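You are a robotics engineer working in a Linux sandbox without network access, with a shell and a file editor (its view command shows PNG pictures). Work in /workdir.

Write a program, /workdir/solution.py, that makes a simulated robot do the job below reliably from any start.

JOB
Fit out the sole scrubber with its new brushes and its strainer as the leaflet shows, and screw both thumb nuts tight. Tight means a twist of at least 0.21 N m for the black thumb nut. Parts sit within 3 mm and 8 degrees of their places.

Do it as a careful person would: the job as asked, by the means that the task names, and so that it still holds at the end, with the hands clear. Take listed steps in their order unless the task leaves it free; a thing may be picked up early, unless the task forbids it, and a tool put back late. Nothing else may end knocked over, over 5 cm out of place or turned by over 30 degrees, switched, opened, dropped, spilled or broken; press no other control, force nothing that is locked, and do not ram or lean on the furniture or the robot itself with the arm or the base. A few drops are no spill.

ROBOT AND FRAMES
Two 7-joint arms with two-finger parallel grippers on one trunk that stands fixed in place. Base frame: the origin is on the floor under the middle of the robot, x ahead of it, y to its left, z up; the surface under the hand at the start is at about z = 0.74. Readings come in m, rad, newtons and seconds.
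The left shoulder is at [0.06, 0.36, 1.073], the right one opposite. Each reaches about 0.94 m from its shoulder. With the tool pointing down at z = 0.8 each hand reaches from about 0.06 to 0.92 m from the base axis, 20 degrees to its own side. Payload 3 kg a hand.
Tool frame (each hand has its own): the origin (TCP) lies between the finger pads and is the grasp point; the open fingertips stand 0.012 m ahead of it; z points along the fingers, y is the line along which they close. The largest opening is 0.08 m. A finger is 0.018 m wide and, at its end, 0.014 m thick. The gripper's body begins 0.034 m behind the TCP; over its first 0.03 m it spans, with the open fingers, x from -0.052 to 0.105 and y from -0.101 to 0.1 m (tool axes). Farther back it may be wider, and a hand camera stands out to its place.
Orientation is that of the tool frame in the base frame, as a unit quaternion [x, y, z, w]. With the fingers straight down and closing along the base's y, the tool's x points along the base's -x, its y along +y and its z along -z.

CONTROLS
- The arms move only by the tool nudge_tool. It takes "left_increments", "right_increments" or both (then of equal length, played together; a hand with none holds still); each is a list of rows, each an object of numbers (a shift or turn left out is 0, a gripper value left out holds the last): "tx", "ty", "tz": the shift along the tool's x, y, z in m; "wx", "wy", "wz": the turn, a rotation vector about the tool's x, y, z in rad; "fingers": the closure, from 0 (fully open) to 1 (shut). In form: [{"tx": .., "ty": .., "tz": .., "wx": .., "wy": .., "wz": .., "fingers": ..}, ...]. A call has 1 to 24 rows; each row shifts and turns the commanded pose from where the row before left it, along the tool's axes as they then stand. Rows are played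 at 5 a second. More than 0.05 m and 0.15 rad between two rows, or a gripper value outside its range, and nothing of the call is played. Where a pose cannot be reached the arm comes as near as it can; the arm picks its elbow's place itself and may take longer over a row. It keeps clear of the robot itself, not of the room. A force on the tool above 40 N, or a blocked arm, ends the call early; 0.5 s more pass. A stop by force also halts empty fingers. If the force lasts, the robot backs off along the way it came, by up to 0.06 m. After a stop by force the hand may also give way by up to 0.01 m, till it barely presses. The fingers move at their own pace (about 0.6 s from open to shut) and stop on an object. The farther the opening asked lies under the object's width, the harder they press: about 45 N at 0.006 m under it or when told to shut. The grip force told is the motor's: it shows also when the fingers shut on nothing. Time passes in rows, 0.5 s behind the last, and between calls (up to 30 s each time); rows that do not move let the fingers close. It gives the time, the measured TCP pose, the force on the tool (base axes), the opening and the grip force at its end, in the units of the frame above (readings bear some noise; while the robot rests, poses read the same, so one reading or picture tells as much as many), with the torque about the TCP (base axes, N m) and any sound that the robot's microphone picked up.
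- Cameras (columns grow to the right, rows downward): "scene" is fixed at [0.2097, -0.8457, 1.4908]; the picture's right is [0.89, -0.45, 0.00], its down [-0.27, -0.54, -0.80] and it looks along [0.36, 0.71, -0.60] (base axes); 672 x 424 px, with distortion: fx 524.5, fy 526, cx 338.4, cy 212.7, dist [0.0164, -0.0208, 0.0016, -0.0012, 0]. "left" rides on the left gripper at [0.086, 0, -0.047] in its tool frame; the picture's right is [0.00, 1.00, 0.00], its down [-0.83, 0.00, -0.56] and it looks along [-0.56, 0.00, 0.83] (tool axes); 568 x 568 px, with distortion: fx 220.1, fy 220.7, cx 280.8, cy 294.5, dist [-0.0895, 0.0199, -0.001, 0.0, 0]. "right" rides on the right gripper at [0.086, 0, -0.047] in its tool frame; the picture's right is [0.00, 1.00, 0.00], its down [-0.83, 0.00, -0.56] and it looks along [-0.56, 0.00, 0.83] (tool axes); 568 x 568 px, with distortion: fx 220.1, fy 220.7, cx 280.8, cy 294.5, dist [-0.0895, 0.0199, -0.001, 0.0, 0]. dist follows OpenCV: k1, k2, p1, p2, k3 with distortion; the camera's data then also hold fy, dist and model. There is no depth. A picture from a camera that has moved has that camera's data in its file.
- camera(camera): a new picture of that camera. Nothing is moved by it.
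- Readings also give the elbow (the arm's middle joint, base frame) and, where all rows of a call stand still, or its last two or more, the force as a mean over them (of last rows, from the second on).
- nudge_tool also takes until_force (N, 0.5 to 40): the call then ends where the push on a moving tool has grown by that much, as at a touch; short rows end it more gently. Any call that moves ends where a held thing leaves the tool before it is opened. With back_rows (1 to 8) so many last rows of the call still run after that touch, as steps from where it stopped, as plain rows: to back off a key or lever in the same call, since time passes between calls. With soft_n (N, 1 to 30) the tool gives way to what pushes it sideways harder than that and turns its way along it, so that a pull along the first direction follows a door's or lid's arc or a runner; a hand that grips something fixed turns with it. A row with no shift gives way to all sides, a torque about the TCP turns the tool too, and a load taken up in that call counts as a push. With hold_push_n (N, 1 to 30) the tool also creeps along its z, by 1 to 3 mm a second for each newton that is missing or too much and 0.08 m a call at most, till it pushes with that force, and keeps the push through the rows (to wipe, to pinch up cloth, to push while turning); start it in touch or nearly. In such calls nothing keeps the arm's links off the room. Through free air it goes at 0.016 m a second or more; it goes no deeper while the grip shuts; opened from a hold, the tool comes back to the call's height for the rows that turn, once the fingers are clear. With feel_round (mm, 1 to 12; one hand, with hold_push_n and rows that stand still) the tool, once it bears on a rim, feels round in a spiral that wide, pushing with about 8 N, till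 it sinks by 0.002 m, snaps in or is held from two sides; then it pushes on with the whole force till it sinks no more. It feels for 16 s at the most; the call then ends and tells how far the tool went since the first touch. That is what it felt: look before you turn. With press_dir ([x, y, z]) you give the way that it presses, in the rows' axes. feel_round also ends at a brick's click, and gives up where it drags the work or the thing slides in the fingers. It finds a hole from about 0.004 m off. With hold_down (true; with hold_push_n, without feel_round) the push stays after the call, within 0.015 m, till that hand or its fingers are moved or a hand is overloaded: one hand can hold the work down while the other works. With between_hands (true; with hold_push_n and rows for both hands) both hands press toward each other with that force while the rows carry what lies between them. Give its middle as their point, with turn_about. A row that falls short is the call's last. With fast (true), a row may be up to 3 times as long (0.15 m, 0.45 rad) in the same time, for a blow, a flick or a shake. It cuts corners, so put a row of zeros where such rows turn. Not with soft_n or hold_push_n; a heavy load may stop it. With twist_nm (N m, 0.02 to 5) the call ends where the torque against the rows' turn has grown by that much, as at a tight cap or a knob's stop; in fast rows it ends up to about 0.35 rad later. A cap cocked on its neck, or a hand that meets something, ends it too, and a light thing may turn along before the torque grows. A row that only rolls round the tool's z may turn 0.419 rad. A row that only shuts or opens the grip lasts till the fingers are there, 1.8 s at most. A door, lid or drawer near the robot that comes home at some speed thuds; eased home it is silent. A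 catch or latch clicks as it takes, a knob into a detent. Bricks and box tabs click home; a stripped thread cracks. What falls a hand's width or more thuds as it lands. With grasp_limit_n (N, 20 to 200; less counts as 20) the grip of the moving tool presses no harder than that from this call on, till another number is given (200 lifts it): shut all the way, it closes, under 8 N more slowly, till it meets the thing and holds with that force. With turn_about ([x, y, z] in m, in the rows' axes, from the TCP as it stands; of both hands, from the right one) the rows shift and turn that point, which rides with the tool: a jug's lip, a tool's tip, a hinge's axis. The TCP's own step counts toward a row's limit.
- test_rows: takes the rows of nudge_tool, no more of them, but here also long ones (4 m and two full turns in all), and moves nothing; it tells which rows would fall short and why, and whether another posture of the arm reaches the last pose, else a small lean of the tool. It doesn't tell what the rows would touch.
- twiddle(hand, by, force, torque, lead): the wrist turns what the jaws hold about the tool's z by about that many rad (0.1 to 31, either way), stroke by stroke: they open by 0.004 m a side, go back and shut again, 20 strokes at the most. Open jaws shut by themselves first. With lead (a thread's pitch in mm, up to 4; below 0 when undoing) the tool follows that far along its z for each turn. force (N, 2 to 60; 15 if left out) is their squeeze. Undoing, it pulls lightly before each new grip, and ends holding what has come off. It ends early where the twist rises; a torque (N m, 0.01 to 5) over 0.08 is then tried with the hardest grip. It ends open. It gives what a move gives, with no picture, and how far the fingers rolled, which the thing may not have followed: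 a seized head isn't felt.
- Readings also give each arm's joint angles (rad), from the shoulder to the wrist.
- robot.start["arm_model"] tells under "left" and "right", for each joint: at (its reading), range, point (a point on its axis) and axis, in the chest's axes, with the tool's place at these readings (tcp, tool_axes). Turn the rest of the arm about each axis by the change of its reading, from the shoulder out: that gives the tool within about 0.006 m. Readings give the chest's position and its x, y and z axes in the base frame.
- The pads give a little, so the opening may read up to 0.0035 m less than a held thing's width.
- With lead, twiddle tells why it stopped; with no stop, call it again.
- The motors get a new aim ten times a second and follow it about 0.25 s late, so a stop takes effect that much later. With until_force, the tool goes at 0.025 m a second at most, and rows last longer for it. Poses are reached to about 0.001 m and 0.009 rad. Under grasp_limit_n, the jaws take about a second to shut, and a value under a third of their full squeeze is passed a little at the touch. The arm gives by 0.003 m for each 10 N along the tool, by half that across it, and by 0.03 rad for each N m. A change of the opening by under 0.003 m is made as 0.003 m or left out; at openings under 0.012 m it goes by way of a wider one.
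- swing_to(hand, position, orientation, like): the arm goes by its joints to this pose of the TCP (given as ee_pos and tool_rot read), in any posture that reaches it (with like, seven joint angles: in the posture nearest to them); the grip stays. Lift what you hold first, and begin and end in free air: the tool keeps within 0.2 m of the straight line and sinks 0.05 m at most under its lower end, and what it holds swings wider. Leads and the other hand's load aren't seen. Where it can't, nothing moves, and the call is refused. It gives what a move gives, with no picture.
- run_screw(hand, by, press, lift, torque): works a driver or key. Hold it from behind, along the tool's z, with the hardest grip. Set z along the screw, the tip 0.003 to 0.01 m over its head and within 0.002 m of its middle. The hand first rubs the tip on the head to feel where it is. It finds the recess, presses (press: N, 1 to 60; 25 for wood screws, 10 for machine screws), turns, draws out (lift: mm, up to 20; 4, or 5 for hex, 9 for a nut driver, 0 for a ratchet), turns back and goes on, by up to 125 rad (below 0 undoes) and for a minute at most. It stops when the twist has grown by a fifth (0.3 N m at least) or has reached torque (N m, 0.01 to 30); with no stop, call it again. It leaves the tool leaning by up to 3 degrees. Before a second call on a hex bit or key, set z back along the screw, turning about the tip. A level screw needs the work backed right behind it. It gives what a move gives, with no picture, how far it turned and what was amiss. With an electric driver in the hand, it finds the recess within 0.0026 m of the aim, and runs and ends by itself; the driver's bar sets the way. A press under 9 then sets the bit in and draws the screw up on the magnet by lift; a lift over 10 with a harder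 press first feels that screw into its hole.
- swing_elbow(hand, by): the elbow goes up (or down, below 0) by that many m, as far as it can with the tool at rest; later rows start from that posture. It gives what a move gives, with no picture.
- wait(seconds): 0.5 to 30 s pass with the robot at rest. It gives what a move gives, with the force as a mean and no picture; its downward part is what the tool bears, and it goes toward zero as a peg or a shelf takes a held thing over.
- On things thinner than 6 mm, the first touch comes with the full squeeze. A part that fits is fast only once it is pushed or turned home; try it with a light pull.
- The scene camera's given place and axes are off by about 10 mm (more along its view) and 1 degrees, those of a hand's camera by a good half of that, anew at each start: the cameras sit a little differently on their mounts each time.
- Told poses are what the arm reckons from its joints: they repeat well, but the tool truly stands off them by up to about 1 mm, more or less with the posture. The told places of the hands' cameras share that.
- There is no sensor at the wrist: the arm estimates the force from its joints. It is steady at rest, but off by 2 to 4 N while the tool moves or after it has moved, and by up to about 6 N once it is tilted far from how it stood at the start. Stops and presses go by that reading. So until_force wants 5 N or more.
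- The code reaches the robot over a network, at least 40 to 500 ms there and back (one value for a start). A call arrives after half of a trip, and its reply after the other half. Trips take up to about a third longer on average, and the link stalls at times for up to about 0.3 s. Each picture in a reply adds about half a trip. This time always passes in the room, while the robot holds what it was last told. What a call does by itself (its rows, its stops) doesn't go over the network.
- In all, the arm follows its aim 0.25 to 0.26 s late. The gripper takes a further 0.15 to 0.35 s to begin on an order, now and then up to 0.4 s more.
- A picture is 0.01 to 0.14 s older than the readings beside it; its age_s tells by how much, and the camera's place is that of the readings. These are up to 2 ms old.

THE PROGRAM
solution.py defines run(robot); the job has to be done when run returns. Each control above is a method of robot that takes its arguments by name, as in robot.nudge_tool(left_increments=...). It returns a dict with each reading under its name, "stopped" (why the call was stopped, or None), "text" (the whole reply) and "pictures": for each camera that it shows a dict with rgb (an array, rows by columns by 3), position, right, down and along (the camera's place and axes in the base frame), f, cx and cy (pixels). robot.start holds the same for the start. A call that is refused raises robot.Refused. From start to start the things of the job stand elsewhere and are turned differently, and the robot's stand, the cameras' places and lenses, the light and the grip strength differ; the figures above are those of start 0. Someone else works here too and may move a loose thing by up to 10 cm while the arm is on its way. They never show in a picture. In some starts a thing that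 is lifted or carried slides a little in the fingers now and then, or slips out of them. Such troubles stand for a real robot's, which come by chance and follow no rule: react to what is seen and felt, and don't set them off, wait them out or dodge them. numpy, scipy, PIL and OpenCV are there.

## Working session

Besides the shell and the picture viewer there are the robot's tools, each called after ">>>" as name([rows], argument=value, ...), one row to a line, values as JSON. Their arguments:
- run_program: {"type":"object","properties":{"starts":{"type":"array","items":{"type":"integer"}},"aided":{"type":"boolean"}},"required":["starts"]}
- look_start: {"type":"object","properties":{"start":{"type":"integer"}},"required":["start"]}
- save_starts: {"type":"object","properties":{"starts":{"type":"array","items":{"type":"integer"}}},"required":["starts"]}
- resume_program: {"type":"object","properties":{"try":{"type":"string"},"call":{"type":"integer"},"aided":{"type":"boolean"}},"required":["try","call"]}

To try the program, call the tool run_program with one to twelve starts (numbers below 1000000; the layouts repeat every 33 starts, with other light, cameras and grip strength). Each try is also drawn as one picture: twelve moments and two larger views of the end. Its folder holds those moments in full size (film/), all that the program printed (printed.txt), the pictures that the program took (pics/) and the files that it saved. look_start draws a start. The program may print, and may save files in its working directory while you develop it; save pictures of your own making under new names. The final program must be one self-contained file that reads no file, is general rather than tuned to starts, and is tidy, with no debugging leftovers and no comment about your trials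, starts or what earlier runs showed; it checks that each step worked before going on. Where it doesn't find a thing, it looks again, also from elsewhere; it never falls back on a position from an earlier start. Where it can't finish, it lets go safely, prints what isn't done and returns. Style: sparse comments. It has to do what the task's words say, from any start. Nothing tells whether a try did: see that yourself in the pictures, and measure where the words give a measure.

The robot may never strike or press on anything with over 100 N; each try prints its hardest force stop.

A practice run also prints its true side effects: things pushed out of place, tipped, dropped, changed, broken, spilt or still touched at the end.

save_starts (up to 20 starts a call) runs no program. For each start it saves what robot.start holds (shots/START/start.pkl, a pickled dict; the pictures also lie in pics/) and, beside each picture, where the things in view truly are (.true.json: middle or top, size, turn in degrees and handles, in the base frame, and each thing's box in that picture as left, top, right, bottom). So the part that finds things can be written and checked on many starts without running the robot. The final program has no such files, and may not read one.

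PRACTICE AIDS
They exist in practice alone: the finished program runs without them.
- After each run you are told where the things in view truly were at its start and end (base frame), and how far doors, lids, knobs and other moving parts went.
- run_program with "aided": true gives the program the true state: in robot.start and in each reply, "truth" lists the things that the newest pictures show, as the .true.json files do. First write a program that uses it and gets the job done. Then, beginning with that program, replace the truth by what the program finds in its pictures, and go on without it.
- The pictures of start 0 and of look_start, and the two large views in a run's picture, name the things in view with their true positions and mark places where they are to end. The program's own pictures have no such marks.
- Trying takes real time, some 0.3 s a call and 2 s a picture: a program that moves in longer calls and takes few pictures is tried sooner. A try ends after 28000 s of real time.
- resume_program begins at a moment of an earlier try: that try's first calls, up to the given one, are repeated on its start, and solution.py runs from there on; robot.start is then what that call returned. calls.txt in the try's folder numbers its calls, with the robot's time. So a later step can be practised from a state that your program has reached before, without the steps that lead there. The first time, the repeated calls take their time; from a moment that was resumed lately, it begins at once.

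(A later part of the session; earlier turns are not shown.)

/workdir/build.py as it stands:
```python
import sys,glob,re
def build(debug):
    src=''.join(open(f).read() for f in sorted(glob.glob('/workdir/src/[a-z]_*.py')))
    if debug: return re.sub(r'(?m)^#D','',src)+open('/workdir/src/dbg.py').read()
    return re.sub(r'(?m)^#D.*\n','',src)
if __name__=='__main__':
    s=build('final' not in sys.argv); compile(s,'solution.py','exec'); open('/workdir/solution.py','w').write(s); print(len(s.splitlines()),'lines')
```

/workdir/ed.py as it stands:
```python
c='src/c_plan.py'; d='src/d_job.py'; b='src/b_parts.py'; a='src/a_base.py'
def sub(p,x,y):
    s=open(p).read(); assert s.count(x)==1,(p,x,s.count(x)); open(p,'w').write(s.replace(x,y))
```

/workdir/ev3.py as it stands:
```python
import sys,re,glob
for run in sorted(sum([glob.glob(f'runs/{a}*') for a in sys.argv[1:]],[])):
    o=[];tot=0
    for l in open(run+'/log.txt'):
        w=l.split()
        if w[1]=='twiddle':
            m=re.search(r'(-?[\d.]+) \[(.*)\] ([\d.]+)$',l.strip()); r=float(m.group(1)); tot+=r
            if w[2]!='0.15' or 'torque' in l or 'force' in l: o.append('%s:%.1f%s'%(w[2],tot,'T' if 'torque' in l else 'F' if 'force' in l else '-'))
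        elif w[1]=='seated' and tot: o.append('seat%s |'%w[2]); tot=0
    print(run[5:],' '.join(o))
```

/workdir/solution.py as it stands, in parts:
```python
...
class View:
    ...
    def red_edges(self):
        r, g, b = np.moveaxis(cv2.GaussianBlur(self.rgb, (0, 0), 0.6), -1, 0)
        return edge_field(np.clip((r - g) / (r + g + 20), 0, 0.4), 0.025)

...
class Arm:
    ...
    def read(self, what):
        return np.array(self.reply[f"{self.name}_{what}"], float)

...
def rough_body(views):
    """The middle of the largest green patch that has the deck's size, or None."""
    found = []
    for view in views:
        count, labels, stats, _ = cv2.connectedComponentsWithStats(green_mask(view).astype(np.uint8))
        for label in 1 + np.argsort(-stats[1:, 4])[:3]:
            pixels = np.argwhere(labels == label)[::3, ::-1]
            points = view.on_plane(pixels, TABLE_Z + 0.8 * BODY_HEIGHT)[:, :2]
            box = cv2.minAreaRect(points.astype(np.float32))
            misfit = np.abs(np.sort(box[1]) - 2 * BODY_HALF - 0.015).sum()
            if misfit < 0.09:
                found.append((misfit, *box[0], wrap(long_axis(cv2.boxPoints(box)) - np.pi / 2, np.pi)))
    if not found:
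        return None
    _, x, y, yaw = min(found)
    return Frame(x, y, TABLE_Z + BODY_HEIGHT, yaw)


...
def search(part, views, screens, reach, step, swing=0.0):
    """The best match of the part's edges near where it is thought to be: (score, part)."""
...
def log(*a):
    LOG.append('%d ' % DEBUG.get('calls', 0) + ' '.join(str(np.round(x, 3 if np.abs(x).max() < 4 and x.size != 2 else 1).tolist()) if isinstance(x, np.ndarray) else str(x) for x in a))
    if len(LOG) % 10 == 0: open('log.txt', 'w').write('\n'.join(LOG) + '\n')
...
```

>>> run_program(starts=[190,191,192,193,194,196,197,198,199,200,201,202])

```text
start 190: the program ran to its end; ended at 1296 s after 563 calls; force stops 0; side effects: none; picture: runs/045_start190/film.png
truly, at the start (base frame, m): splash disc middle [0.466, -0.045, 0.747], turned -144.0 degrees; black brush ring middle [0.649, 0.305, 0.75], turned -88.0 degrees; orange spacer middle [0.705, 0.434, 0.747], turned 104.0 degrees; blue brush ring middle [0.751, 0.189, 0.75], turned -72.0 degrees; orange spacer middle [0.373, 0.324, 0.747], turned 19.0 degrees; white brush ring middle [0.551, 0.199, 0.75], turned -91.0 degrees; clamp flange middle [0.561, 0.396, 0.746], turned 134.0 degrees; red strip brush middle [0.357, 0.105, 0.757], turned -31.0 degrees; splash disc middle [0.766, 0.053, 0.747], turned -65.0 degrees; black brush ring middle [0.459, -0.158, 0.75], turned 24.0 degrees; orange spacer middle [0.7, -0.466, 0.747], turned -4.0 degrees; blue brush ring middle [0.528, -0.349, 0.75], turned -64.0 degrees; orange spacer middle [0.727, -0.032, 0.747], turned 57.0 degrees; white brush ring middle [0.628, -0.49, 0.75], turned -108.0 degrees; clamp flange middle [0.372, -0.449, 0.746], turned 119.0 degrees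; red strip brush middle [0.73, -0.244, 0.757], turned -5.0 degrees
truly, at the end (base frame, m): splash disc middle [0.635, -0.132, 0.797], turned -146.0 degrees; black brush ring middle [0.635, 0.032, 0.814], turned -96.0 degrees; blue brush ring middle [0.635, 0.032, 0.848], turned -84.0 degrees; orange spacer middle [0.635, -0.132, 0.865], turned 10.0 degrees; white brush ring middle [0.635, 0.032, 0.882], turned -101.0 degrees; clamp flange middle [0.635, 0.032, 0.898], turned 125.0 degrees; red strip brush middle [0.636, -0.026, 0.796], turned -90.0 degrees; splash disc middle [0.635, 0.032, 0.797], turned -84.0 degrees; black brush ring middle [0.635, -0.132, 0.814], turned 24.0 degrees; orange spacer middle [0.635, -0.133, 0.831], turned 6.0 degrees; blue brush ring middle [0.635, -0.132, 0.848], turned -54.0 degrees; white brush ring middle [0.635, -0.132, 0.882], turned -97.0 degrees; clamp flange middle [0.635, -0.132, 0.898], turned 117.0 degrees; red strip brush middle [0.634, -0.075, 0.796], turned -90.0 degrees; drain strainer middle [0.558, -0.05, 0.794], turned 142.0 degrees; black thumb nut middle [0.635, 0.032, 0.914], turned 80.0 degrees

start 191: the program ran to its end; ended at 1268 s after 559 calls; force stops 0; side effects: none; picture: runs/045_start191/film.png
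truly, at the start (base frame, m): splash disc middle [0.758, 0.377, 0.747], turned -19.0 degrees; black brush ring middle [0.652, 0.294, 0.75], turned 32.0 degrees; orange spacer middle [0.75, 0.26, 0.747], turned 176.0 degrees; blue brush ring middle [0.773, -0.028, 0.75], turned 16.0 degrees; orange spacer middle [0.643, 0.155, 0.747], turned -82.0 degrees; white brush ring middle [0.506, 0.13, 0.75], turned 91.0 degrees; clamp flange middle [0.457, 0.416, 0.746], turned 78.0 degrees; red strip brush middle [0.781, 0.145, 0.757], turned 92.0 degrees; splash disc middle [0.374, -0.23, 0.747], turned -27.0 degrees; black brush ring middle [0.809, -0.112, 0.75], turned 7.0 degrees; orange spacer middle [0.581, -0.245, 0.747], turned 76.0 degrees; blue brush ring middle [0.732, -0.444, 0.75], turned 92.0 degrees; orange spacer middle [0.796, -0.251, 0.747], turned -145.0 degrees; white brush ring middle [0.64, -0.451, 0.75], turned -119.0 degrees; clamp flange middle [0.695, -0.267, 0.746], turned 6.0 degrees; red strip brush middle [0.426, -0.085, 0.757], turned 178.0 degrees
truly, at the end (base frame, m): splash disc middle [0.635, 0.032, 0.797], turned -27.0 degrees; black brush ring middle [0.635, 0.031, 0.814], turned 22.0 degrees; blue brush ring middle [0.635, -0.132, 0.848], turned -131.0 degrees; white brush ring middle [0.635, 0.032, 0.882], turned 93.0 degrees; clamp flange middle [0.635, 0.032, 0.898], turned 67.0 degrees; red strip brush middle [0.634, -0.075, 0.796], turned 91.0 degrees; splash disc middle [0.635, -0.132, 0.797], turned -13.0 degrees; black brush ring middle [0.635, -0.132, 0.814], turned 46.0 degrees; orange spacer middle [0.635, -0.133, 0.865], turned 26.0 degrees; blue brush ring middle [0.634, 0.032, 0.848], turned 101.0 degrees; orange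 spacer middle [0.635, -0.132, 0.831], turned -134.0 degrees; white brush ring middle [0.635, -0.132, 0.882], turned -109.0 degrees; clamp flange middle [0.635, -0.132, 0.898], turned 46.0 degrees; red strip brush middle [0.636, -0.025, 0.796], turned -90.0 degrees; drain strainer middle [0.557, -0.049, 0.794], turned 161.0 degrees; black thumb nut middle [0.635, 0.032, 0.914], turned -90.0 degrees

start 192: the program ran to its end; ended at 1539 s after 712 calls; force stops 0; side effects: none; picture: runs/045_start192/film.png
truly, at the start (base frame, m): splash disc middle [0.684, 0.422, 0.747], turned -176.0 degrees; black brush ring middle [0.589, 0.392, 0.75], turned -66.0 degrees; orange spacer middle [0.738, 0.12, 0.747], turned -57.0 degrees; blue brush ring middle [0.476, 0.365, 0.75], turned -109.0 degrees; orange spacer middle [0.757, 0.004, 0.747], turned -96.0 degrees; white brush ring middle [0.474, 0.11, 0.75], turned 85.0 degrees; clamp flange middle [0.469, 0.254, 0.746], turned -50.0 degrees; red strip brush middle [0.549, 0.491, 0.757], turned -51.0 degrees; splash disc middle [0.577, -0.212, 0.747], turned -136.0 degrees; black brush ring middle [0.898, -0.146, 0.75], turned -161.0 degrees; orange spacer middle [0.479, -0.124, 0.747], turned -173.0 degrees; blue brush ring middle [0.461, 0.012, 0.75], turned 168.0 degrees; orange spacer middle [0.718, -0.174, 0.747], turned -90.0 degrees; white brush ring middle [0.653, -0.468, 0.75], turned 36.0 degrees; clamp flange middle [0.575, -0.324, 0.746], turned -72.0 degrees; red strip brush middle [0.783, -0.297, 0.757], turned -162.0 degrees
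truly, at the end (base frame, m): splash disc middle [0.635, 0.132, 0.797], turned 171.0 degrees; black brush ring middle [0.635, 0.132, 0.814], turned -77.0 degrees; blue brush ring middle [0.635, 0.132, 0.848], turned -119.0 degrees; white brush ring middle [0.635, 0.132, 0.882], turned 84.0 degrees; clamp flange middle [0.635, 0.133, 0.898], turned -59.0 degrees; red strip brush middle [0.636, 0.075, 0.796], turned -90.0 degrees; splash disc middle [0.635, -0.032, 0.797], turned -81.0 degrees; black brush ring middle [0.635, -0.032, 0.814], turned -171.0 degrees; blue brush ring middle [0.635, -0.032, 0.848], turned 168.0 degrees; white brush ring middle [0.635, -0.032, 0.882], turned 60.0 degrees; clamp flange middle [0.635, -0.032, 0.898], turned -62.0 degrees; red strip brush middle [0.636, 0.025, 0.796], turned 90.0 degrees; drain strainer middle [0.557, 0.051, 0.794], turned -166.0 degrees; black thumb nut middle [0.635, 0.132, 0.914], turned 133.0 degrees; black thumb nut middle [0.635, -0.032, 0.914], turned 124.0 degrees

start 193: the program ran to its end; ended at 1267 s after 565 calls; force stops 0; side effects: none; picture: runs/045_start193/film.png
truly, at the start (base frame, m): splash disc middle [0.774, 0.103, 0.747], turned -92.0 degrees; black brush ring middle [0.42, 0.172, 0.75], turned 30.0 degrees; orange spacer middle [0.82, 0.171, 0.747], turned -172.0 degrees; blue brush ring middle [0.411, 0.339, 0.75], turned -140.0 degrees; orange spacer middle [0.913, 0.35, 0.747], turned 58.0 degrees; white brush ring middle [0.748, 0.283, 0.75], turned 77.0 degrees; clamp flange middle [0.711, 0.494, 0.746], turned 99.0 degrees; red strip brush middle [0.624, 0.28, 0.757], turned -155.0 degrees; splash disc middle [0.756, -0.059, 0.747], turned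 -70.0 degrees; black brush ring middle [0.42, -0.331, 0.75], turned 151.0 degrees; orange spacer middle [0.471, -0.142, 0.747], turned -28.0 degrees; blue brush ring middle [0.845, -0.404, 0.75], turned 81.0 degrees; orange spacer middle [0.635, -0.175, 0.747], turned -69.0 degrees; white brush ring middle [0.698, -0.345, 0.75], turned -171.0 degrees; clamp flange middle [0.687, -0.239, 0.746], turned 108.0 degrees; red strip brush middle [0.806, -0.262, 0.757], turned -49.0 degrees
truly, at the end (base frame, m): splash disc middle [0.635, 0.132, 0.797], turned -80.0 degrees; black brush ring middle [0.635, 0.132, 0.814], turned 31.0 degrees; blue brush ring middle [0.634, 0.132, 0.848], turned -149.0 degrees; orange spacer middle [0.635, -0.032, 0.865], turned 78.0 degrees; white brush ring middle [0.635, 0.132, 0.882], turned 66.0 degrees; clamp flange middle [0.635, 0.132, 0.898], turned 89.0 degrees; red strip brush middle [0.635, 0.075, 0.796], turned -90.0 degrees; splash disc middle [0.635, -0.031, 0.797], turned -9.0 degrees; black brush ring middle [0.635, -0.032, 0.814], turned 161.0 degrees; blue brush ring middle [0.635, -0.031, 0.848], turned 91.0 degrees; white brush ring middle [0.635, -0.032, 0.882], turned -161.0 degrees; clamp flange middle [0.634, -0.032, 0.898], turned 118.0 degrees; red strip brush middle [0.634, 0.025, 0.796], turned -90.0 degrees; drain strainer middle [0.557, 0.049, 0.794], turned 137.0 degrees; black thumb nut middle [0.635, 0.132, 0.914], turned 24.0 degrees

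start 194: the program ran to its end; ended at 1344 s after 645 calls; force stops 0; side effects: none; picture: runs/045_start194/film.png
truly, at the start (base frame, m): splash disc middle [0.371, 0.278, 0.747], turned -117.0 degrees; black brush ring middle [0.628, 0.347, 0.75], turned 177.0 degrees; orange spacer middle [0.781, 0.417, 0.747], turned 35.0 degrees; blue brush ring middle [0.635, 0.143, 0.75], turned -164.0 degrees; orange spacer middle [0.746, 0.181, 0.747], turned -60.0 degrees; white brush ring middle [0.656, 0.252, 0.75], turned -78.0 degrees; clamp flange middle [0.508, 0.201, 0.746], turned -151.0 degrees; red strip brush middle [0.405, 0.037, 0.757], turned 176.0 degrees; splash disc middle [0.517, -0.374, 0.747], turned 35.0 degrees; black brush ring middle [0.797, -0.421, 0.75], turned -107.0 degrees; orange spacer middle [0.626, -0.452, 0.747], turned -102.0 degrees; blue brush ring middle [0.423, -0.514, 0.75], turned -129.0 degrees; orange spacer middle [0.749, -0.278, 0.747], turned 102.0 degrees; white brush ring middle [0.745, -0.517, 0.75], turned 154.0 degrees; clamp flange middle [0.605, -0.264, 0.746], turned -166.0 degrees; red strip brush middle [0.68, -0.346, 0.757], turned 159.0 degrees
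truly, at the end (base frame, m): splash disc middle [0.635, -0.132, 0.797], turned -107.0 degrees; black brush ring middle [0.635, 0.033, 0.814], turned 166.0 degrees; blue brush ring middle [0.635, 0.032, 0.848], turned -105.0 degrees; white brush ring middle [0.635, 0.032, 0.882], turned -88.0 degrees; clamp flange middle [0.635, 0.032, 0.898], turned -160.0 degrees; red strip brush middle [0.636, -0.024, 0.796], turned 90.0 degrees; splash disc middle [0.635, 0.033, 0.797], turned 45.0 degrees; black brush ring middle [0.635, -0.132, 0.814], turned -97.0 degrees; orange spacer middle [0.635, -0.132, 0.865], turned -96.0 degrees; blue brush ring middle [0.635, -0.132, 0.848], turned -108.0 degrees; orange spacer middle [0.635, -0.132, 0.831], turned 113.0 degrees; white brush ring middle [0.636, -0.132, 0.882], turned 174.0 degrees; clamp flange middle [0.636, -0.132, 0.898], turned 154.0 degrees; red strip brush middle [0.636, -0.075, 0.796], turned 90.0 degrees; drain strainer middle [0.557, -0.051, 0.794], turned 85.0 degrees; black thumb nut middle [0.635, 0.032, 0.914], turned -43.0 degrees

start 196: the program ran to its end; ended at 1548 s after 654 calls; force stops 0; side effects: none; picture: runs/045_start196/film.png
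truly, at the start (base frame, m): splash disc middle [0.582, 0.432, 0.747], turned 172.0 degrees; black brush ring middle [0.786, 0.394, 0.75], turned 102.0 degrees; orange spacer middle [0.593, 0.282, 0.747], turned 129.0 degrees; blue brush ring middle [0.673, 0.395, 0.75], turned -102.0 degrees; orange spacer middle [0.776, 0.066, 0.747], turned 116.0 degrees; white brush ring middle [0.746, 0.241, 0.75], turned 1.0 degrees; clamp flange middle [0.374, 0.106, 0.746], turned 171.0 degrees; red strip brush middle [0.509, 0.332, 0.757], turned -113.0 degrees; splash disc middle [0.602, -0.419, 0.747], turned -101.0 degrees; black brush ring middle [0.344, -0.153, 0.75], turned -150.0 degrees; orange spacer middle [0.88, -0.206, 0.747], turned -137.0 degrees; blue brush ring middle [0.658, -0.186, 0.75], turned 25.0 degrees; orange spacer middle [0.834, -0.029, 0.747], turned 7.0 degrees; white brush ring middle [0.688, -0.397, 0.75], turned 16.0 degrees; clamp flange middle [0.461, -0.09, 0.746], turned 6.0 degrees; red strip brush middle [0.911, -0.306, 0.757], turned -130.0 degrees
truly, at the end (base frame, m): splash disc middle [0.635, 0.132, 0.797], turned 159.0 degrees; black brush ring middle [0.635, -0.031, 0.814], turned 91.0 degrees; blue brush ring middle [0.634, 0.132, 0.848], turned -111.0 degrees; white brush ring middle [0.635, 0.132, 0.882], turned -9.0 degrees; clamp flange middle [0.635, 0.132, 0.898], turned 171.0 degrees; red strip brush middle [0.636, 0.075, 0.796], turned -90.0 degrees; splash disc middle [0.635, -0.032, 0.797], turned -99.0 degrees; black brush ring middle [0.634, 0.132, 0.814], turned -141.0 degrees; blue brush ring middle [0.635, -0.032, 0.848], turned 3.0 degrees; orange spacer middle [0.635, -0.032, 0.865], turned -25.0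 degrees; white brush ring middle [0.635, -0.032, 0.882], turned 26.0 degrees; clamp flange middle [0.635, -0.032, 0.898], turned 10.0 degrees; red strip brush middle [0.634, 0.025, 0.796], turned -91.0 degrees; drain strainer middle [0.557, 0.05, 0.794], turned -28.0 degrees; black thumb nut middle [0.635, 0.132, 0.914], turned -161.0 degrees; black thumb nut middle [0.635, -0.032, 0.914], turned 17.0 degrees

start 197: the program ran to its end; ended at 1372 s after 631 calls; force stops 0; side effects: none; picture: runs/045_start197/film.png
truly, at the start (base frame, m): splash disc middle [0.473, 0.2, 0.747], turned -28.0 degrees; black brush ring middle [0.72, 0.484, 0.75], turned 46.0 degrees; orange spacer middle [0.666, 0.314, 0.747], turned -161.0 degrees; blue brush ring middle [0.821, 0.392, 0.75], turned 39.0 degrees; orange spacer middle [0.737, 0.579, 0.747], turned 71.0 degrees; white brush ring middle [0.375, 0.26, 0.75], turned -76.0 degrees; clamp flange middle [0.576, 0.463, 0.746], turned 82.0 degrees; red strip brush middle [0.75, 0.222, 0.757], turned -10.0 degrees; splash disc middle [0.656, -0.261, 0.747], turned -50.0 degrees; black brush ring middle [0.632, -0.396, 0.75], turned -141.0 degrees; orange spacer middle [0.454, -0.08, 0.747], turned -147.0 degrees; blue brush ring middle [0.47, 0.094, 0.75], turned 119.0 degrees; orange spacer middle [0.538, -0.115, 0.747], turned -156.0 degrees; white brush ring middle [0.887, -0.191, 0.75], turned 172.0 degrees; clamp flange middle [0.369, -0.214, 0.746], turned 40.0 degrees; red strip brush middle [0.657, -0.139, 0.757], turned -135.0 degrees
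truly, at the end (base frame, m): splash disc middle [0.635, 0.182, 0.797], turned -42.0 degrees; black brush ring middle [0.635, 0.183, 0.814], turned 47.0 degrees; blue brush ring middle [0.635, 0.182, 0.848], turned 57.0 degrees; white brush ring middle [0.635, 0.018, 0.882], turned -86.0 degrees; clamp flange middle [0.635, 0.183, 0.898], turned 82.0 degrees; red strip brush middle [0.636, 0.126, 0.796], turned -90.0 degrees; splash disc middle [0.635, 0.018, 0.797], turned -42.0 degrees; black brush ring middle [0.635, 0.018, 0.814], turned -131.0 degrees; blue brush ring middle [0.635, 0.019, 0.848], turned 108.0 degrees; white brush ring middle [0.635, 0.182, 0.882], turned 162.0 degrees; clamp flange middle [0.635, 0.019, 0.898], turned 51.0 degrees; red strip brush middle [0.636, 0.075, 0.796], turned -90.0 degrees; drain strainer middle [0.557, 0.1, 0.794], turned 45.0 degrees; black thumb nut middle [0.635, 0.182, 0.914], turned -138.0 degrees; black thumb nut middle [0.635, 0.018, 0.914], turned 116.0 degrees; wheeled truck middle [0.63, -0.925, 0.782], turned 90.0 degrees

start 198: the program ran to its end; ended at 1295 s after 571 calls; force stops 0; side effects: none; picture: runs/045_start198/film.png
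truly, at the start (base frame, m): splash disc middle [0.475, 0.185, 0.747], turned -166.0 degrees; black brush ring middle [0.66, 0.306, 0.75], turned 39.0 degrees; orange spacer middle [0.575, 0.179, 0.747], turned 178.0 degrees; blue brush ring middle [0.654, 0.43, 0.75], turned -60.0 degrees; orange spacer middle [0.448, 0.437, 0.747], turned -149.0 degrees; white brush ring middle [0.536, 0.319, 0.75], turned -45.0 degrees; clamp flange middle [0.798, 0.481, 0.746], turned -14.0 degrees; red strip brush middle [0.8, 0.292, 0.757], turned 153.0 degrees; splash disc middle [0.652, -0.458, 0.747], turned 175.0 degrees; black brush ring middle [0.899, -0.299, 0.75], turned -53.0 degrees; orange spacer middle [0.517, -0.222, 0.747], turned -8.0 degrees; blue brush ring middle [0.897, -0.425, 0.75], turned 59.0 degrees; orange spacer middle [0.536, -0.366, 0.747], turned -37.0 degrees; white brush ring middle [0.746, -0.249, 0.75], turned 27.0 degrees; clamp flange middle [0.693, -0.332, 0.746], turned -139.0 degrees; red strip brush middle [0.794, -0.12, 0.757], turned 16.0 degrees
truly, at the end (base frame, m): splash disc middle [0.685, 0.082, 0.797], turned -172.0 degrees; black brush ring middle [0.685, 0.082, 0.814], turned 27.0 degrees; blue brush ring middle [0.685, 0.083, 0.848], turned -61.0 degrees; white brush ring middle [0.685, 0.082, 0.882], turned -55.0 degrees; clamp flange middle [0.685, 0.082, 0.898], turned -24.0 degrees; red strip brush middle [0.686, 0.026, 0.796], turned 90.0 degrees; splash disc middle [0.685, -0.082, 0.797], turned -170.0 degrees; black brush ring middle [0.685, -0.082, 0.814], turned -51.0 degrees; orange spacer middle [0.685, -0.082, 0.865], turned 3.0 degrees; blue brush ring middle [0.685, -0.082, 0.848], turned 60.0 degrees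; orange spacer middle [0.685, -0.082, 0.831], turned -27.0 degrees; white brush ring middle [0.685, -0.082, 0.882], turned 23.0 degrees; clamp flange middle [0.686, -0.082, 0.898], turned -134.0 degrees; red strip brush middle [0.686, -0.025, 0.796], turned 90.0 degrees; drain strainer middle [0.607, 0.001, 0.794], turned 86.0 degrees; black thumb nut middle [0.685, 0.082, 0.914], turned 115.0 degrees

start 199: the program ran to its end; ended at 1221 s after 554 calls; force stops 0; side effects: none; picture: runs/045_start199/film.png
truly, at the start (base frame, m): splash disc middle [0.684, 0.032, 0.747], turned 176.0 degrees; black brush ring middle [0.473, 0.153, 0.75], turned 92.0 degrees; orange spacer middle [0.785, -0.077, 0.747], turned 8.0 degrees; blue brush ring middle [0.512, 0.029, 0.75], turned -40.0 degrees; orange spacer middle [0.631, 0.284, 0.747], turned -126.0 degrees; white brush ring middle [0.658, 0.133, 0.75], turned 54.0 degrees; clamp flange middle [0.773, 0.328, 0.746], turned 12.0 degrees; red strip brush middle [0.792, 0.029, 0.757], turned -165.0 degrees; splash disc middle [0.467, -0.078, 0.747], turned 175.0 degrees; black brush ring middle [0.44, -0.474, 0.75], turned 145.0 degrees; orange spacer middle [0.743, -0.169, 0.747], turned -65.0 degrees; blue brush ring middle [0.594, -0.399, 0.75], turned 143.0 degrees; orange spacer middle [0.806, -0.184, 0.747], turned -96.0 degrees; white brush ring middle [0.665, -0.538, 0.75], turned -52.0 degrees; clamp flange middle [0.772, -0.464, 0.746], turned 1.0 degrees; red strip brush middle [0.702, -0.377, 0.757], turned 125.0 degrees
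truly, at the end (base frame, m): splash disc middle [0.635, -0.068, 0.797], turned -115.0 degrees; black brush ring middle [0.635, -0.067, 0.814], turned 95.0 degrees; blue brush ring middle [0.635, -0.068, 0.848], turned -29.0 degrees; white brush ring middle [0.635, -0.068, 0.882], turned 62.0 degrees; clamp flange middle [0.635, -0.068, 0.898], turned 2.0 degrees; red strip brush middle [0.634, -0.124, 0.796], turned -90.0 degrees; splash disc middle [0.635, -0.232, 0.797], turned 167.0 degrees; black brush ring middle [0.635, -0.232, 0.814], turned 145.0 degrees; orange spacer middle [0.635, -0.232, 0.865], turned -65.0 degrees; blue brush ring middle [0.635, -0.232, 0.848], turned 143.0 degrees; orange spacer middle [0.635, -0.232, 0.831], turned -107.0 degrees; white brush ring middle [0.635, -0.232, 0.882], turned -53.0 degrees; clamp flange middle [0.635, -0.232, 0.898], turned 1.0 degrees; red strip brush middle [0.636, -0.175, 0.796], turned 90.0 degrees; drain strainer middle [0.557, -0.151, 0.794], turned 47.0 degrees; black thumb nut middle [0.635, -0.068, 0.914], turned 68.0 degrees

start 200: the program ran to its end; ended at 1426 s after 564 calls; force stops 0; side effects: none; picture: runs/045_start200/film.png
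truly, at the start (base frame, m): splash disc middle [0.558, 0.09, 0.747], turned 126.0 degrees; black brush ring middle [0.716, 0.31, 0.75], turned -178.0 degrees; orange spacer middle [0.442, 0.092, 0.747], turned -83.0 degrees; blue brush ring middle [0.554, 0.351, 0.75], turned 99.0 degrees; orange spacer middle [0.384, 0.198, 0.747], turned 51.0 degrees; white brush ring middle [0.749, 0.217, 0.75], turned -3.0 degrees; clamp flange middle [0.795, 0.111, 0.746], turned 54.0 degrees; red strip brush middle [0.761, -0.022, 0.757], turned -37.0 degrees; splash disc middle [0.403, -0.163, 0.747], turned 38.0 degrees; black brush ring middle [0.79, -0.41, 0.75], turned -105.0 degrees; orange spacer middle [0.652, -0.365, 0.747], turned 95.0 degrees; blue brush ring middle [0.489, -0.517, 0.75], turned 79.0 degrees; orange spacer middle [0.776, -0.159, 0.747], turned -179.0 degrees; white brush ring middle [0.806, -0.5, 0.75], turned 110.0 degrees; clamp flange middle [0.565, -0.386, 0.746], turned -63.0 degrees; red strip brush middle [0.776, -0.308, 0.757], turned 152.0 degrees
truly, at the end (base frame, m): splash disc middle [0.635, -0.232, 0.797], turned 106.0 degrees; black brush ring middle [0.635, -0.068, 0.814], turned 172.0 degrees; blue brush ring middle [0.635, -0.067, 0.848], turned 89.0 degrees; orange spacer middle [0.635, -0.232, 0.831], turned 40.0 degrees; white brush ring middle [0.635, -0.067, 0.882], turned -13.0 degrees; clamp flange middle [0.635, -0.067, 0.898], turned 55.0 degrees; red strip brush middle [0.636, -0.125, 0.796], turned -90.0 degrees; splash disc middle [0.635, -0.068, 0.797], turned 39.0 degrees; black brush ring middle [0.635, -0.232, 0.814], turned -109.0 degrees; blue brush ring middle [0.636, -0.232, 0.848], turned 79.0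 degrees; orange spacer middle [0.636, -0.232, 0.865], turned -148.0 degrees; white brush ring middle [0.636, -0.232, 0.882], turned 110.0 degrees; clamp flange middle [0.635, -0.232, 0.898], turned -34.0 degrees; red strip brush middle [0.636, -0.174, 0.796], turned 90.0 degrees; drain strainer middle [0.556, -0.15, 0.794], turned 128.0 degrees; black thumb nut middle [0.635, -0.068, 0.914], turned 81.0 degrees

start 201: the program ran to its end; ended at 1598 s after 664 calls; force stops 0; side effects: none; picture: runs/045_start201/film.png
truly, at the start (base frame, m): splash disc middle [0.518, 0.319, 0.747], turned 60.0 degrees; black brush ring middle [0.847, 0.494, 0.75], turned 100.0 degrees; orange spacer middle [0.68, 0.289, 0.747], turned 70.0 degrees; blue brush ring middle [0.84, 0.402, 0.75], turned -7.0 degrees; orange spacer middle [0.733, 0.404, 0.747], turned 48.0 degrees; white brush ring middle [0.636, 0.394, 0.75], turned -60.0 degrees; clamp flange middle [0.681, 0.51, 0.746], turned -174.0 degrees; red strip brush middle [0.787, 0.176, 0.757], turned -123.0 degrees; splash disc middle [0.757, 0.05, 0.747], turned 56.0 degrees; black brush ring middle [0.464, 0.031, 0.75], turned -131.0 degrees; orange spacer middle [0.646, -0.373, 0.747], turned 94.0 degrees; blue brush ring middle [0.511, -0.278, 0.75], turned 126.0 degrees; orange spacer middle [0.754, -0.032, 0.747], turned -177.0 degrees; white brush ring middle [0.744, -0.287, 0.75], turned -34.0 degrees; clamp flange middle [0.673, -0.162, 0.746], turned -45.0 degrees; red strip brush middle [0.788, -0.199, 0.757], turned -77.0 degrees
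truly, at the end (base frame, m): splash disc middle [0.636, 0.019, 0.797], turned 62.0 degrees; black brush ring middle [0.635, 0.018, 0.814], turned 69.0 degrees; blue brush ring middle [0.634, 0.182, 0.848], turned -11.0 degrees; white brush ring middle [0.635, 0.182, 0.882], turned -60.0 degrees; clamp flange middle [0.635, 0.182, 0.898], turned -176.0 degrees; red strip brush middle [0.636, 0.125, 0.796], turned -90.0 degrees; splash disc middle [0.635, 0.182, 0.797], turned 36.0 degrees; black brush ring middle [0.635, 0.183, 0.814], turned -120.0 degrees; blue brush ring middle [0.635, 0.018, 0.848], turned 136.0 degrees; white brush ring middle [0.635, 0.018, 0.882], turned -24.0 degrees; clamp flange middle [0.635, 0.018, 0.898], turned -95.0 degrees; red strip brush middle [0.634, 0.075, 0.796], turned -90.0 degrees; drain strainer middle [0.556, 0.101, 0.794], turned 88.0 degrees; black thumb nut middle [0.635, 0.182, 0.914], turned -177.0 degrees; black thumb nut middle [0.635, 0.018, 0.914], turned -172.0 degrees; wheeled truck middle [0.63, -0.925, 0.782], turned 90.0 degrees

start 202: the program ran to its end; ended at 1430 s after 650 calls; force stops 0; side effects: none; picture: runs/045_start202/film.png
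truly, at the start (base frame, m): splash disc middle [0.613, 0.389, 0.747], turned 78.0 degrees; black brush ring middle [0.463, 0.53, 0.75], turned 56.0 degrees; orange spacer middle [0.684, 0.306, 0.747], turned -121.0 degrees; blue brush ring middle [0.778, 0.157, 0.75], turned -138.0 degrees; orange spacer middle [0.618, 0.322, 0.747], turned 26.0 degrees; white brush ring middle [0.537, 0.288, 0.75], turned -142.0 degrees; clamp flange middle [0.605, 0.48, 0.746], turned 67.0 degrees; red strip brush middle [0.762, 0.293, 0.757], turned 148.0 degrees; splash disc middle [0.555, -0.303, 0.747], turned 97.0 degrees; black brush ring middle [0.666, -0.242, 0.75], turned -16.0 degrees; orange spacer middle [0.482, -0.274, 0.747], turned -44.0 degrees; blue brush ring middle [0.621, -0.464, 0.75], turned -72.0 degrees; orange spacer middle [0.747, -0.302, 0.747], turned 45.0 degrees; white brush ring middle [0.464, -0.037, 0.75], turned 26.0 degrees; clamp flange middle [0.744, -0.211, 0.746], turned 45.0 degrees; red strip brush middle [0.444, 0.09, 0.757], turned -175.0 degrees
truly, at the end (base frame, m): splash disc middle [0.635, 0.132, 0.797], turned 65.0 degrees; black brush ring middle [0.635, 0.133, 0.814], turned 36.0 degrees; orange spacer middle [0.634, 0.132, 0.865], turned -131.0 degrees; blue brush ring middle [0.635, 0.132, 0.848], turned -138.0 degrees; white brush ring middle [0.635, 0.133, 0.882], turned -132.0 degrees; clamp flange middle [0.635, 0.133, 0.898], turned 63.0 degrees; red strip brush middle [0.636, 0.075, 0.796], turned 91.0 degrees; splash disc middle [0.635, -0.032, 0.797], turned 106.0 degrees; black brush ring middle [0.635, -0.032, 0.814], turned -7.0 degrees; orange spacer middle [0.635, -0.032, 0.865], turned -34.0 degrees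; blue brush ring middle [0.635, -0.031, 0.848], turned -63.0 degrees; white brush ring middle [0.635, -0.032, 0.882], turned 26.0 degrees; clamp flange middle [0.635, -0.032, 0.898], turned 55.0 degrees; red strip brush middle [0.636, 0.025, 0.796], turned 90.0 degrees; drain strainer middle [0.557, 0.05, 0.794], turned 70.0 degrees; black thumb nut middle [0.635, 0.132, 0.914], turned -4.0 degrees
```

```bash
cd /workdir && python ev.py 045 | cut -c1-200 | grep -v "r0 peck *$" ; python ev3.py 045 | cut -c1-170; grep -c "NOT SEATED\|FELL IN\| green" runs/045*/log.txt | grep -v ":0"; grep -h "  before\|  elbow" runs/045*/log.txt | cut -c1-110 | head -12
```

```text
== runs/045_start190 
129 red strip brush r16 (0.73,-0.28) y86 t-20>-20 r0 before 7 [0.308, -0.357, 1.286]; elbow 7 [0.308, -0.357, 1.285] [-1.0, 0.9, -1.8, 2.1, -1.0, 4.7]; 
525 thumb nut l0 (0.43,0.29) y0 t0>0 r0 SURPRISE 0.56 [0.7, 2.7];
== runs/045_start191 
126 red strip brush l15 (0.75,0.14) y2 t-20>-20 r0 before 5 [0.304, 0.281, 1.275]; elbow 5 [0.304, 0.281, 1.276] [-0.024, -0.2, -0.361, -0.05, 3.954, 0.6; 
== runs/045_start192 
131 red strip brush r13 (0.80,-0.33) y-72 t10>10 r0 MISHAP it slipped from the fingers; i S17/17 
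240 splash disc r0 (0.58,-0.21) y0 t0>0 r0 gap-24.6 MISHAP the fingers did not close on it; i S15/15 
344 black ring r5 (0.90,-0.15) y20 t-25>-25 r0 before 7 [0.376, -0.295, 1.123]; elbow 7 [0.376, -0.295, 1.123] [0.9, -0.45, 1.764, -1.975, -0.738, -2.; 
467 spacer l4 (0.74,0.12) y-170 t-10>-10 r0 peck peck 
632 thumb nut l0 (0.78,0.32) y0 t0>0 r0 peck peck peck
== runs/045_start193 
128 red strip brush r15 (0.78,-0.29) y42 t-20>-20 r0 before 32 [0.322, -0.405, 1.262]; elbow 24 [0.322, -0.386, 1.267] [-0.077, 1.023, -0.077, -1.024, -1.751; 
381 spacer l7 (0.91,0.35) y-30 t-25>-25 r0 before 8 [0.38, 0.378, 1.137]; elbow 8 [0.38, 0.378, 1.137] [-2.3, -0.6, -1.2, 1.4, 5.0, -0.0]; 
432 white ring r0 (0.70,-0.35) y0 t0>0 r0 seated0.23/0.12
== runs/045_start194 
178 splash disc r0 (0.37,0.28) y20 t0>0 r0 SURPRISE 0.60 [0.5, 3.3]; gap-24.6 MISHAP the fingers did not close on it; i S15/15 
== runs/045_start196 
131 red strip brush r16 (0.88,-0.28) y-40 t-20>-20 r0 before 2 [0.373, -0.318, 1.156]; elbow 1 [0.373, -0.318, 1.157] [0.4, 0.6, 1.1, -0.9, -2.9, 5.0]; 
161 splash disc l0 (0.58,0.43) y0 t0>0 r0 gap-24.6 MISHAP the fingers did not close on it; i i S16/16 
345 spacer r2 (0.88,-0.21) y10 t-20>-20 r0 before 7 [0.372, -0.32, 1.16]; elbow 8 [0.372, -0.32, 1.16] [-0.2, -0.4, 0.0, 2.1, 5.0, -1.6]; 
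458 spacer r6 (0.83,-0.03) y20 t-15>-15 r8 STAGE
== runs/045_start197 
127 red strip brush l7 (0.75,0.26) y80 t-5>-5 r-16 STAGE 
145 red strip brush l13 (0.47,0.38) y-20 t10>10 r0 SURPRISE 0.70 [-1.0, 6.9]; SHIFTED; 
183 splash disc r0 (0.66,-0.26) y0 t0>0 r0 thud 
460 white ring r3 (0.89,-0.19) y20 t-20>-20 r0 before 8 [0.375, -0.315, 1.148]; elbow 8 [0.375, -0.315, 1.148] [-1.2, -0.7, -1.303, -0.381, 2.747, 1.8; 
538 thumb nut l0 (0.57,0.32) y-40 t0>0 r0 peck peck peck 
583 thumb nut r0 (0.86,-0.34) y0 t-10>-10 r0 STAGE
== runs/045_start198 
226 black ring r3 (0.90,-0.30) y10 t-20>-20 r0 before 5 [0.376, -0.347, 1.154]; elbow 5 [0.376, -0.347, 1.154] [0.15, 0.4, 0.526, -0.201, -3.212, 2.59; 
330 blue ring r3 (0.90,-0.42) y0 t-20>-20 r0 before 2 [0.375, -0.389, 1.156]; elbow 2 [0.375, -0.389, 1.156] [0.2, 1.025, -0.549, 3.145, -1.945, -0.; peck 
== runs/045_start199 
126 red strip brush l16 (0.78,0.06) y-75 t-20>-20 r0 before 16 [0.35, 0.298, 1.209]; elbow 16 [0.35, 0.298, 1.209] [-0.502, 0.855, -0.657, 1.98, 0.219, 1.0;
== runs/045_start200 
126 red strip brush r0 (0.75,-0.03) y53 t0>0 r0 STAGE
== runs/045_start201 
77 strainer r4 (0.91,-0.26) y10 t-20>-20 r0 before 5 [0.379, -0.335, 1.14]; elbow 5 [0.379, -0.335, 1.14] [-0.375, 1.275, 0.183, -3.121, 1.289, 1.; 
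108 red strip brush r2 (0.75,-0.21) y13 t-20>-20 r0 before 2 [0.305, -0.31, 1.284]; elbow 2 [0.305, -0.31, 1.284] [0.3, 0.3, 0.7, 1.2, 0.5, -4.3]; 
135 red strip brush l0 (0.79,0.17) y-33 t0>0 r0 STAGE 
249 black ring l1 (0.85,0.49) y20 t-10>-10 r0 peck peck peck peck 
448 white ring l0 (0.64,0.39) y0 t0>0 r0 seated0.23/0.10 
521 clamp flange r0 (0.67,-0.16) y0 t0>0 r0 DESCENT [1.0, -0.4, 9.3, -2.0, 2.0, 2.0] [-0.4, -1.5, 0.6]; MISHAP something is in the hand's way; i S3/3
== runs/045_start202 
77 strainer r7 (0.81,0.00) y30 t-10>-10 r0 SURPRISE 0.45 [1.0, 2.7]; gap-13.0 MISHAP the fingers did not close on it; i i i i i i S19/19 
611 thumb nut r2 (0.81,-0.09) y0 t0>0 r0 SURPRISE 0.61 [2.5, 1.8];
045_start190 0.15:39.3T 0.3:39.4T 0.3:39.4T seat0.53 | 0.15:39.7T 0.3:39.7T 0.3:40.2- 0.3:40.2T seat0.43 |
045_start191 0.15:39.5T 0.3:39.5T 0.3:39.8T seat0.49 | 0.15:39.3T 0.3:39.3T 0.3:39.3T seat0.53 |
045_start192 0.15:39.5T 0.3:40.0- 0.3:40.5- 0.3:40.5T 0.3:40.5T seat0.50 | 0.15:39.1T 0.3:39.2T 0.3:39.2T seat0.50 |
045_start193 0.15:39.5T 0.3:39.8T 0.3:39.8T seat0.45 | 0.15:39.6T 0.3:40.1- 0.3:40.1T 0.3:40.6- 0.3:40.7T seat0.52 |
045_start194 0.15:39.3T 0.3:39.6T 0.3:39.6T seat0.52 | 0.15:39.7T 0.3:40.0T 0.3:40.0T seat0.54 |
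045_start196 0.15:39.5T 0.3:39.8T 0.3:39.8T seat0.45 | 0.15:38.8T 0.3:39.1T 0.3:39.1T seat0.56 |
045_start197 0.15:39.6T 0.3:39.6T 0.3:39.6T seat0.43 | 0.15:39.6T 0.3:40.1- 0.3:40.6- 0.3:41.1- 0.3:41.1T 0.3:41.1T seat0.55 |
045_start198 0.15:39.5T 0.3:39.8T 0.3:39.8T seat0.44 | 0.15:39.3T 0.3:39.8- 0.3:39.9T 0.3:39.9T seat0.57 |
045_start199 0.15:39.3T 0.3:39.3T 0.3:39.3T seat0.48 | 0.15:39.5T 0.3:39.5T 0.3:39.5T seat0.47 |
045_start200 0.15:39.7T 0.3:39.7T 0.3:39.8T seat0.51 | 0.15:39.7T 0.3:39.7T 0.3:39.8T seat0.50 |
045_start201 0.15:39.3T 0.3:39.3T 0.3:39.3T seat0.47 | 0.15:39.6T 0.3:39.6T 0.3:39.8T seat0.54 |
045_start202 0.15:39.5T 0.3:40.0- 0.3:40.5- 0.3:40.5T 0.3:40.5T seat0.42 | 0.15:38.8T 0.3:39.0T 0.3:39.1T seat0.51 |
132   before 7 [0.308, -0.357, 1.286]
133   elbow 7 [0.308, -0.357, 1.285] [-1.0, 0.9, -1.8, 2.1, -1.0, 4.7]
129   before 5 [0.304, 0.281, 1.275]
130   elbow 5 [0.304, 0.281, 1.276] [-0.024, -0.2, -0.361, -0.05, 3.954, 0.622]
348   before 7 [0.376, -0.295, 1.123]
349   elbow 7 [0.376, -0.295, 1.123] [0.9, -0.45, 1.764, -1.975, -0.738, -2.184]
132   before 32 [0.322, -0.405, 1.262]
133   elbow 24 [0.322, -0.386, 1.267] [-0.077, 1.023, -0.077, -1.024, -1.751, 1.455]
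384   before 8 [0.38, 0.378, 1.137]
385   elbow 8 [0.38, 0.378, 1.137] [-2.3, -0.6, -1.2, 1.4, 5.0, -0.0]
135   before 2 [0.373, -0.318, 1.156]
136   elbow 1 [0.373, -0.318, 1.157] [0.4, 0.6, 1.1, -0.9, -2.9, 5.0]
```

```bash
cd /workdir && grep -B3 -A2 "thud" runs/045_start197/log.txt | cut -c1-160; python build.py final && (python -m pyflakes solution.py 2>&1 | head; awk 'length>120' solution.py | wc -l; grep -n "DEBUG\|log(\|note(\|open(\|pickle\|#D" solution.py; grep -n "^\s*#" solution.py; python - <<'EOF'
import ast,re
src=open('/workdir/solution.py').read(); t=ast.parse(src)
names=set()
for n in ast.walk(t):
    if isinstance(n,(ast.FunctionDef,ast.ClassDef)): names.add(n.name)
    if isinstance(n,ast.Name) and isinstance(n.ctx,ast.Store): names.add(n.id)
    if isinstance(n,ast.Attribute) and isinstance(n.ctx,ast.Store): names.add(n.attr)
    if isinstance(n,ast.alias): names.add(n.asname or n.name)
print([k for k in names if len(re.findall(r'\b'+re.escape(k)+r'\b',src))<2])
for f in ast.walk(t):
    if isinstance(f,ast.FunctionDef):
        st={n.id for n in ast.walk(f) if isinstance(n,ast.Name) and isinstance(n.ctx,ast.Store)}|{a.arg for a in f.args.args}
        ld={n.id for n in ast.walk(f) if isinstance(n,ast.Name) and isinstance(n.ctx,ast.Load)}
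        u=st-ld-{'_','self'}
        if u: print(f.name,u)
EOF
); tail -75 solution.py
```

```text
192  gap 0.4 [-0.6, 0.3, -1.149] 41.0
196  body [-0.1, 0.0] 0.0001 q [0.4, 0.5, 0.3, 1.6, -0.2, 1.1, 0.5] w 8
204  in [0.0, 0.0] [-0.3, 0.4, 82.2] 106 [-3.7, 1.8, 2.0]
207   SOUND heard: thud
211  seated 0.49 0.39
211 splash disc left 0.2 [0.474, 0.201, 0.757, 0.175, -0.087, 0.0] [0.636, 0.184, 0.89, 0.0, -0.087, 0.0] Place
1403 lines
python3.13: No module named pyflakes
0
118:        return edge_field(np.log(self.rgb + 30), 0.02)
598:    off = np.log((np.median(tints, 0) + 0.1) / (kind.tint + 0.1))
662:        total = total + weight[..., None] * np.log(np.dstack([strength + 0.02, sample(view.rgb, pixels) + 10]))
26:# The scrubber, from the middle of its deck; x points from the drain to the back.
283:# ---------------------------------------------------------------- the scrubber's body
399:# ---------------------------------------------------------------- shapes
532:# ---------------------------------------------------------------- finding things
748:# ---------------------------------------------------------------- choosing grasps
756:# Round the wrist: back along the forearm, inward along the wrist's axis, radius.
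906:# ---------------------------------------------------------------- the job
958:    # ------------------------------------------------------------ getting about
1008:    # ------------------------------------------------------------ looking round
1084:    # ------------------------------------------------------------ planning
1181:    # ------------------------------------------------------------ handling
[]
rough_body {'count'}
red_edges {'b'}
            self.carry(arm, over)
            self.insert(arm, place, self.seated_pose(plan, held))
        except Mishap:
            lost_over_place = not arm.holding and np.linalg.norm((arm.pose - over)[:2]) < 0.02
            if lost_over_place and place.kind is not NUT and self.is_seated(arm, place, over, felt_in=False):
                return
            raise
        if place.kind is STRIP:
            self.draw_in(arm, held)
        elif place.kind is NUT:
            self.screw(arm)
        arm.fingers(release_opening(place.kind))
        arm.move(at_height(arm.pose, over[2] - 0.03))
        if not self.is_seated(arm, place, over, felt_in=True):
            raise Trouble(f"a {place.kind.name} is not down in its place")

    def carry_out(self, plan):
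        arm = plan.arm
        try:
            seen = self.look_closely(plan)
            if np.linalg.norm(seen.spot - plan.part.spot) > 0.006:
                self.loose.append(seen)
            elif plan.place:
                self.put(plan, self.take(plan, seen))
                self.fitted.append(plan.place)
            else:
                self.take(plan, seen)
                self.carry(arm, raised(plan.put, 0.04))
                self.lay_down(arm, plan.put)
                self.loose.append(plan.laid)
            self.loose.remove(plan.part)
        except Mishap:
            self.failed.append(plan)
            raise
        finally:
            if arm.holding:
                self.lay_down(arm, plan.pick)
            if arm.pose[2] < arm.table + LOOK_HEIGHT:
                arm.move(raised(arm.pose, LOOK_HEIGHT))

    def fit(self, places):
        kind, mishaps = places[0].kind, []
        for _ in range(3 * TRIES):
            try:
                plan = self.choose([place for place in places if place not in self.fitted])
                self.carry_out(plan)
                if all(place in self.fitted for place in places):
                    return
                if not plan.part.upright and not plan.part.needs_upending:
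                    self.survey()
            except Mishap as mishap:
                mishaps.append(mishap)
                if len(mishaps) > TRIES:
                    raise Trouble(f"a {kind.name} could not be fitted: {mishap}") from None
                self.upset.add(kind)
                self.survey(0.03 * (len(mishaps) % 3 - 1))
        raise Trouble(f"a {kind.name} could not be set upright")

    def work(self):
        self.find_body()
        for arm in self.arms:
            self.calibrate(arm)
        self.survey()
        for places in steps():
            self.fit(places)


def run(robot):
    job = Job(robot)
    try:
        job.work()
    except (Trouble, robot.Refused) as trouble:
        print(f"Stopped: {trouble}. Not fitted:", ", ".join(place.kind.name for place in job.open_places))
    for arm in job.arms:
        job.park(arm)
```

```bash
cd /workdir && python - <<'EOF'
from ed import *
sub(a,"        count, labels, stats, _ = cv2.connectedComponentsWithStats(green_mask","        _, labels, stats, _ = cv2.connectedComponentsWithStats(green_mask")
sub(a,"        r, g, b = np.moveaxis(cv2.GaussianBlur(self.rgb, (0, 0), 0.6), -1, 0)","        r, g, _ = np.moveaxis(cv2.GaussianBlur(self.rgb, (0, 0), 0.6), -1, 0)")
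import re,glob,collections
M=collections.defaultdict(list); multi=[]
for f in sorted(glob.glob('/workdir/runs/03[58]*/log.txt')+glob.glob('/workdir/runs/04[0125]*/log.txt')):
    kind=None; k=0
    for l in open(f):
        m=re.match(r'\d+ ([a-z ]+) (left|right) [\d.]+ \[',l)
        if m: kind=m.group(1); k=0
        m=re.search(r' seated ([\d.]+) ([\d.]+)',l)
        if m:
            k+=1; M[kind].append((round(float(m.group(1))-float(m.group(2)),2),float(m.group(1))))
            if k>1: multi.append((f[14:26],kind,l.strip()))
        if 'NOT SEATED' in l: print(f,l)
for k,v in M.items(): print(k,len(v),'margin',sorted(x[0] for x in v)[:4],'score',sorted(x[1] for x in v)[:4])
print(multi)
EOF
python build.py final; rm -rf src_v6; cp -r src src_v6; cp solution.py final_v6.py
```

```text
strainer 63 margin [0.37, 0.38, 0.38, 0.39] score [0.37, 0.38, 0.38, 0.39]
red strip brush 125 margin [0.44, 0.45, 0.45, 0.46] score [0.44, 0.45, 0.45, 0.46]
splash disc 124 margin [0.07, 0.07, 0.07, 0.08] score [0.44, 0.44, 0.46, 0.46]
black ring 123 margin [0.09, 0.1, 0.11, 0.12] score [0.25, 0.25, 0.26, 0.26]
spacer 244 margin [0.07, 0.07, 0.08, 0.08] score [0.39, 0.4, 0.41, 0.41]
blue ring 122 margin [0.09, 0.1, 0.1, 0.11] score [0.25, 0.27, 0.27, 0.27]
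white ring 122 margin [0.08, 0.09, 0.11, 0.11] score [0.18, 0.18, 0.19, 0.2]
clamp flange 122 margin [0.26, 0.27, 0.28, 0.29] score [0.39, 0.4, 0.41, 0.42]
thumb nut 121 margin [0.17, 0.17, 0.18, 0.18] score [0.41, 0.42, 0.42, 0.42]
[]
1403 lines
```

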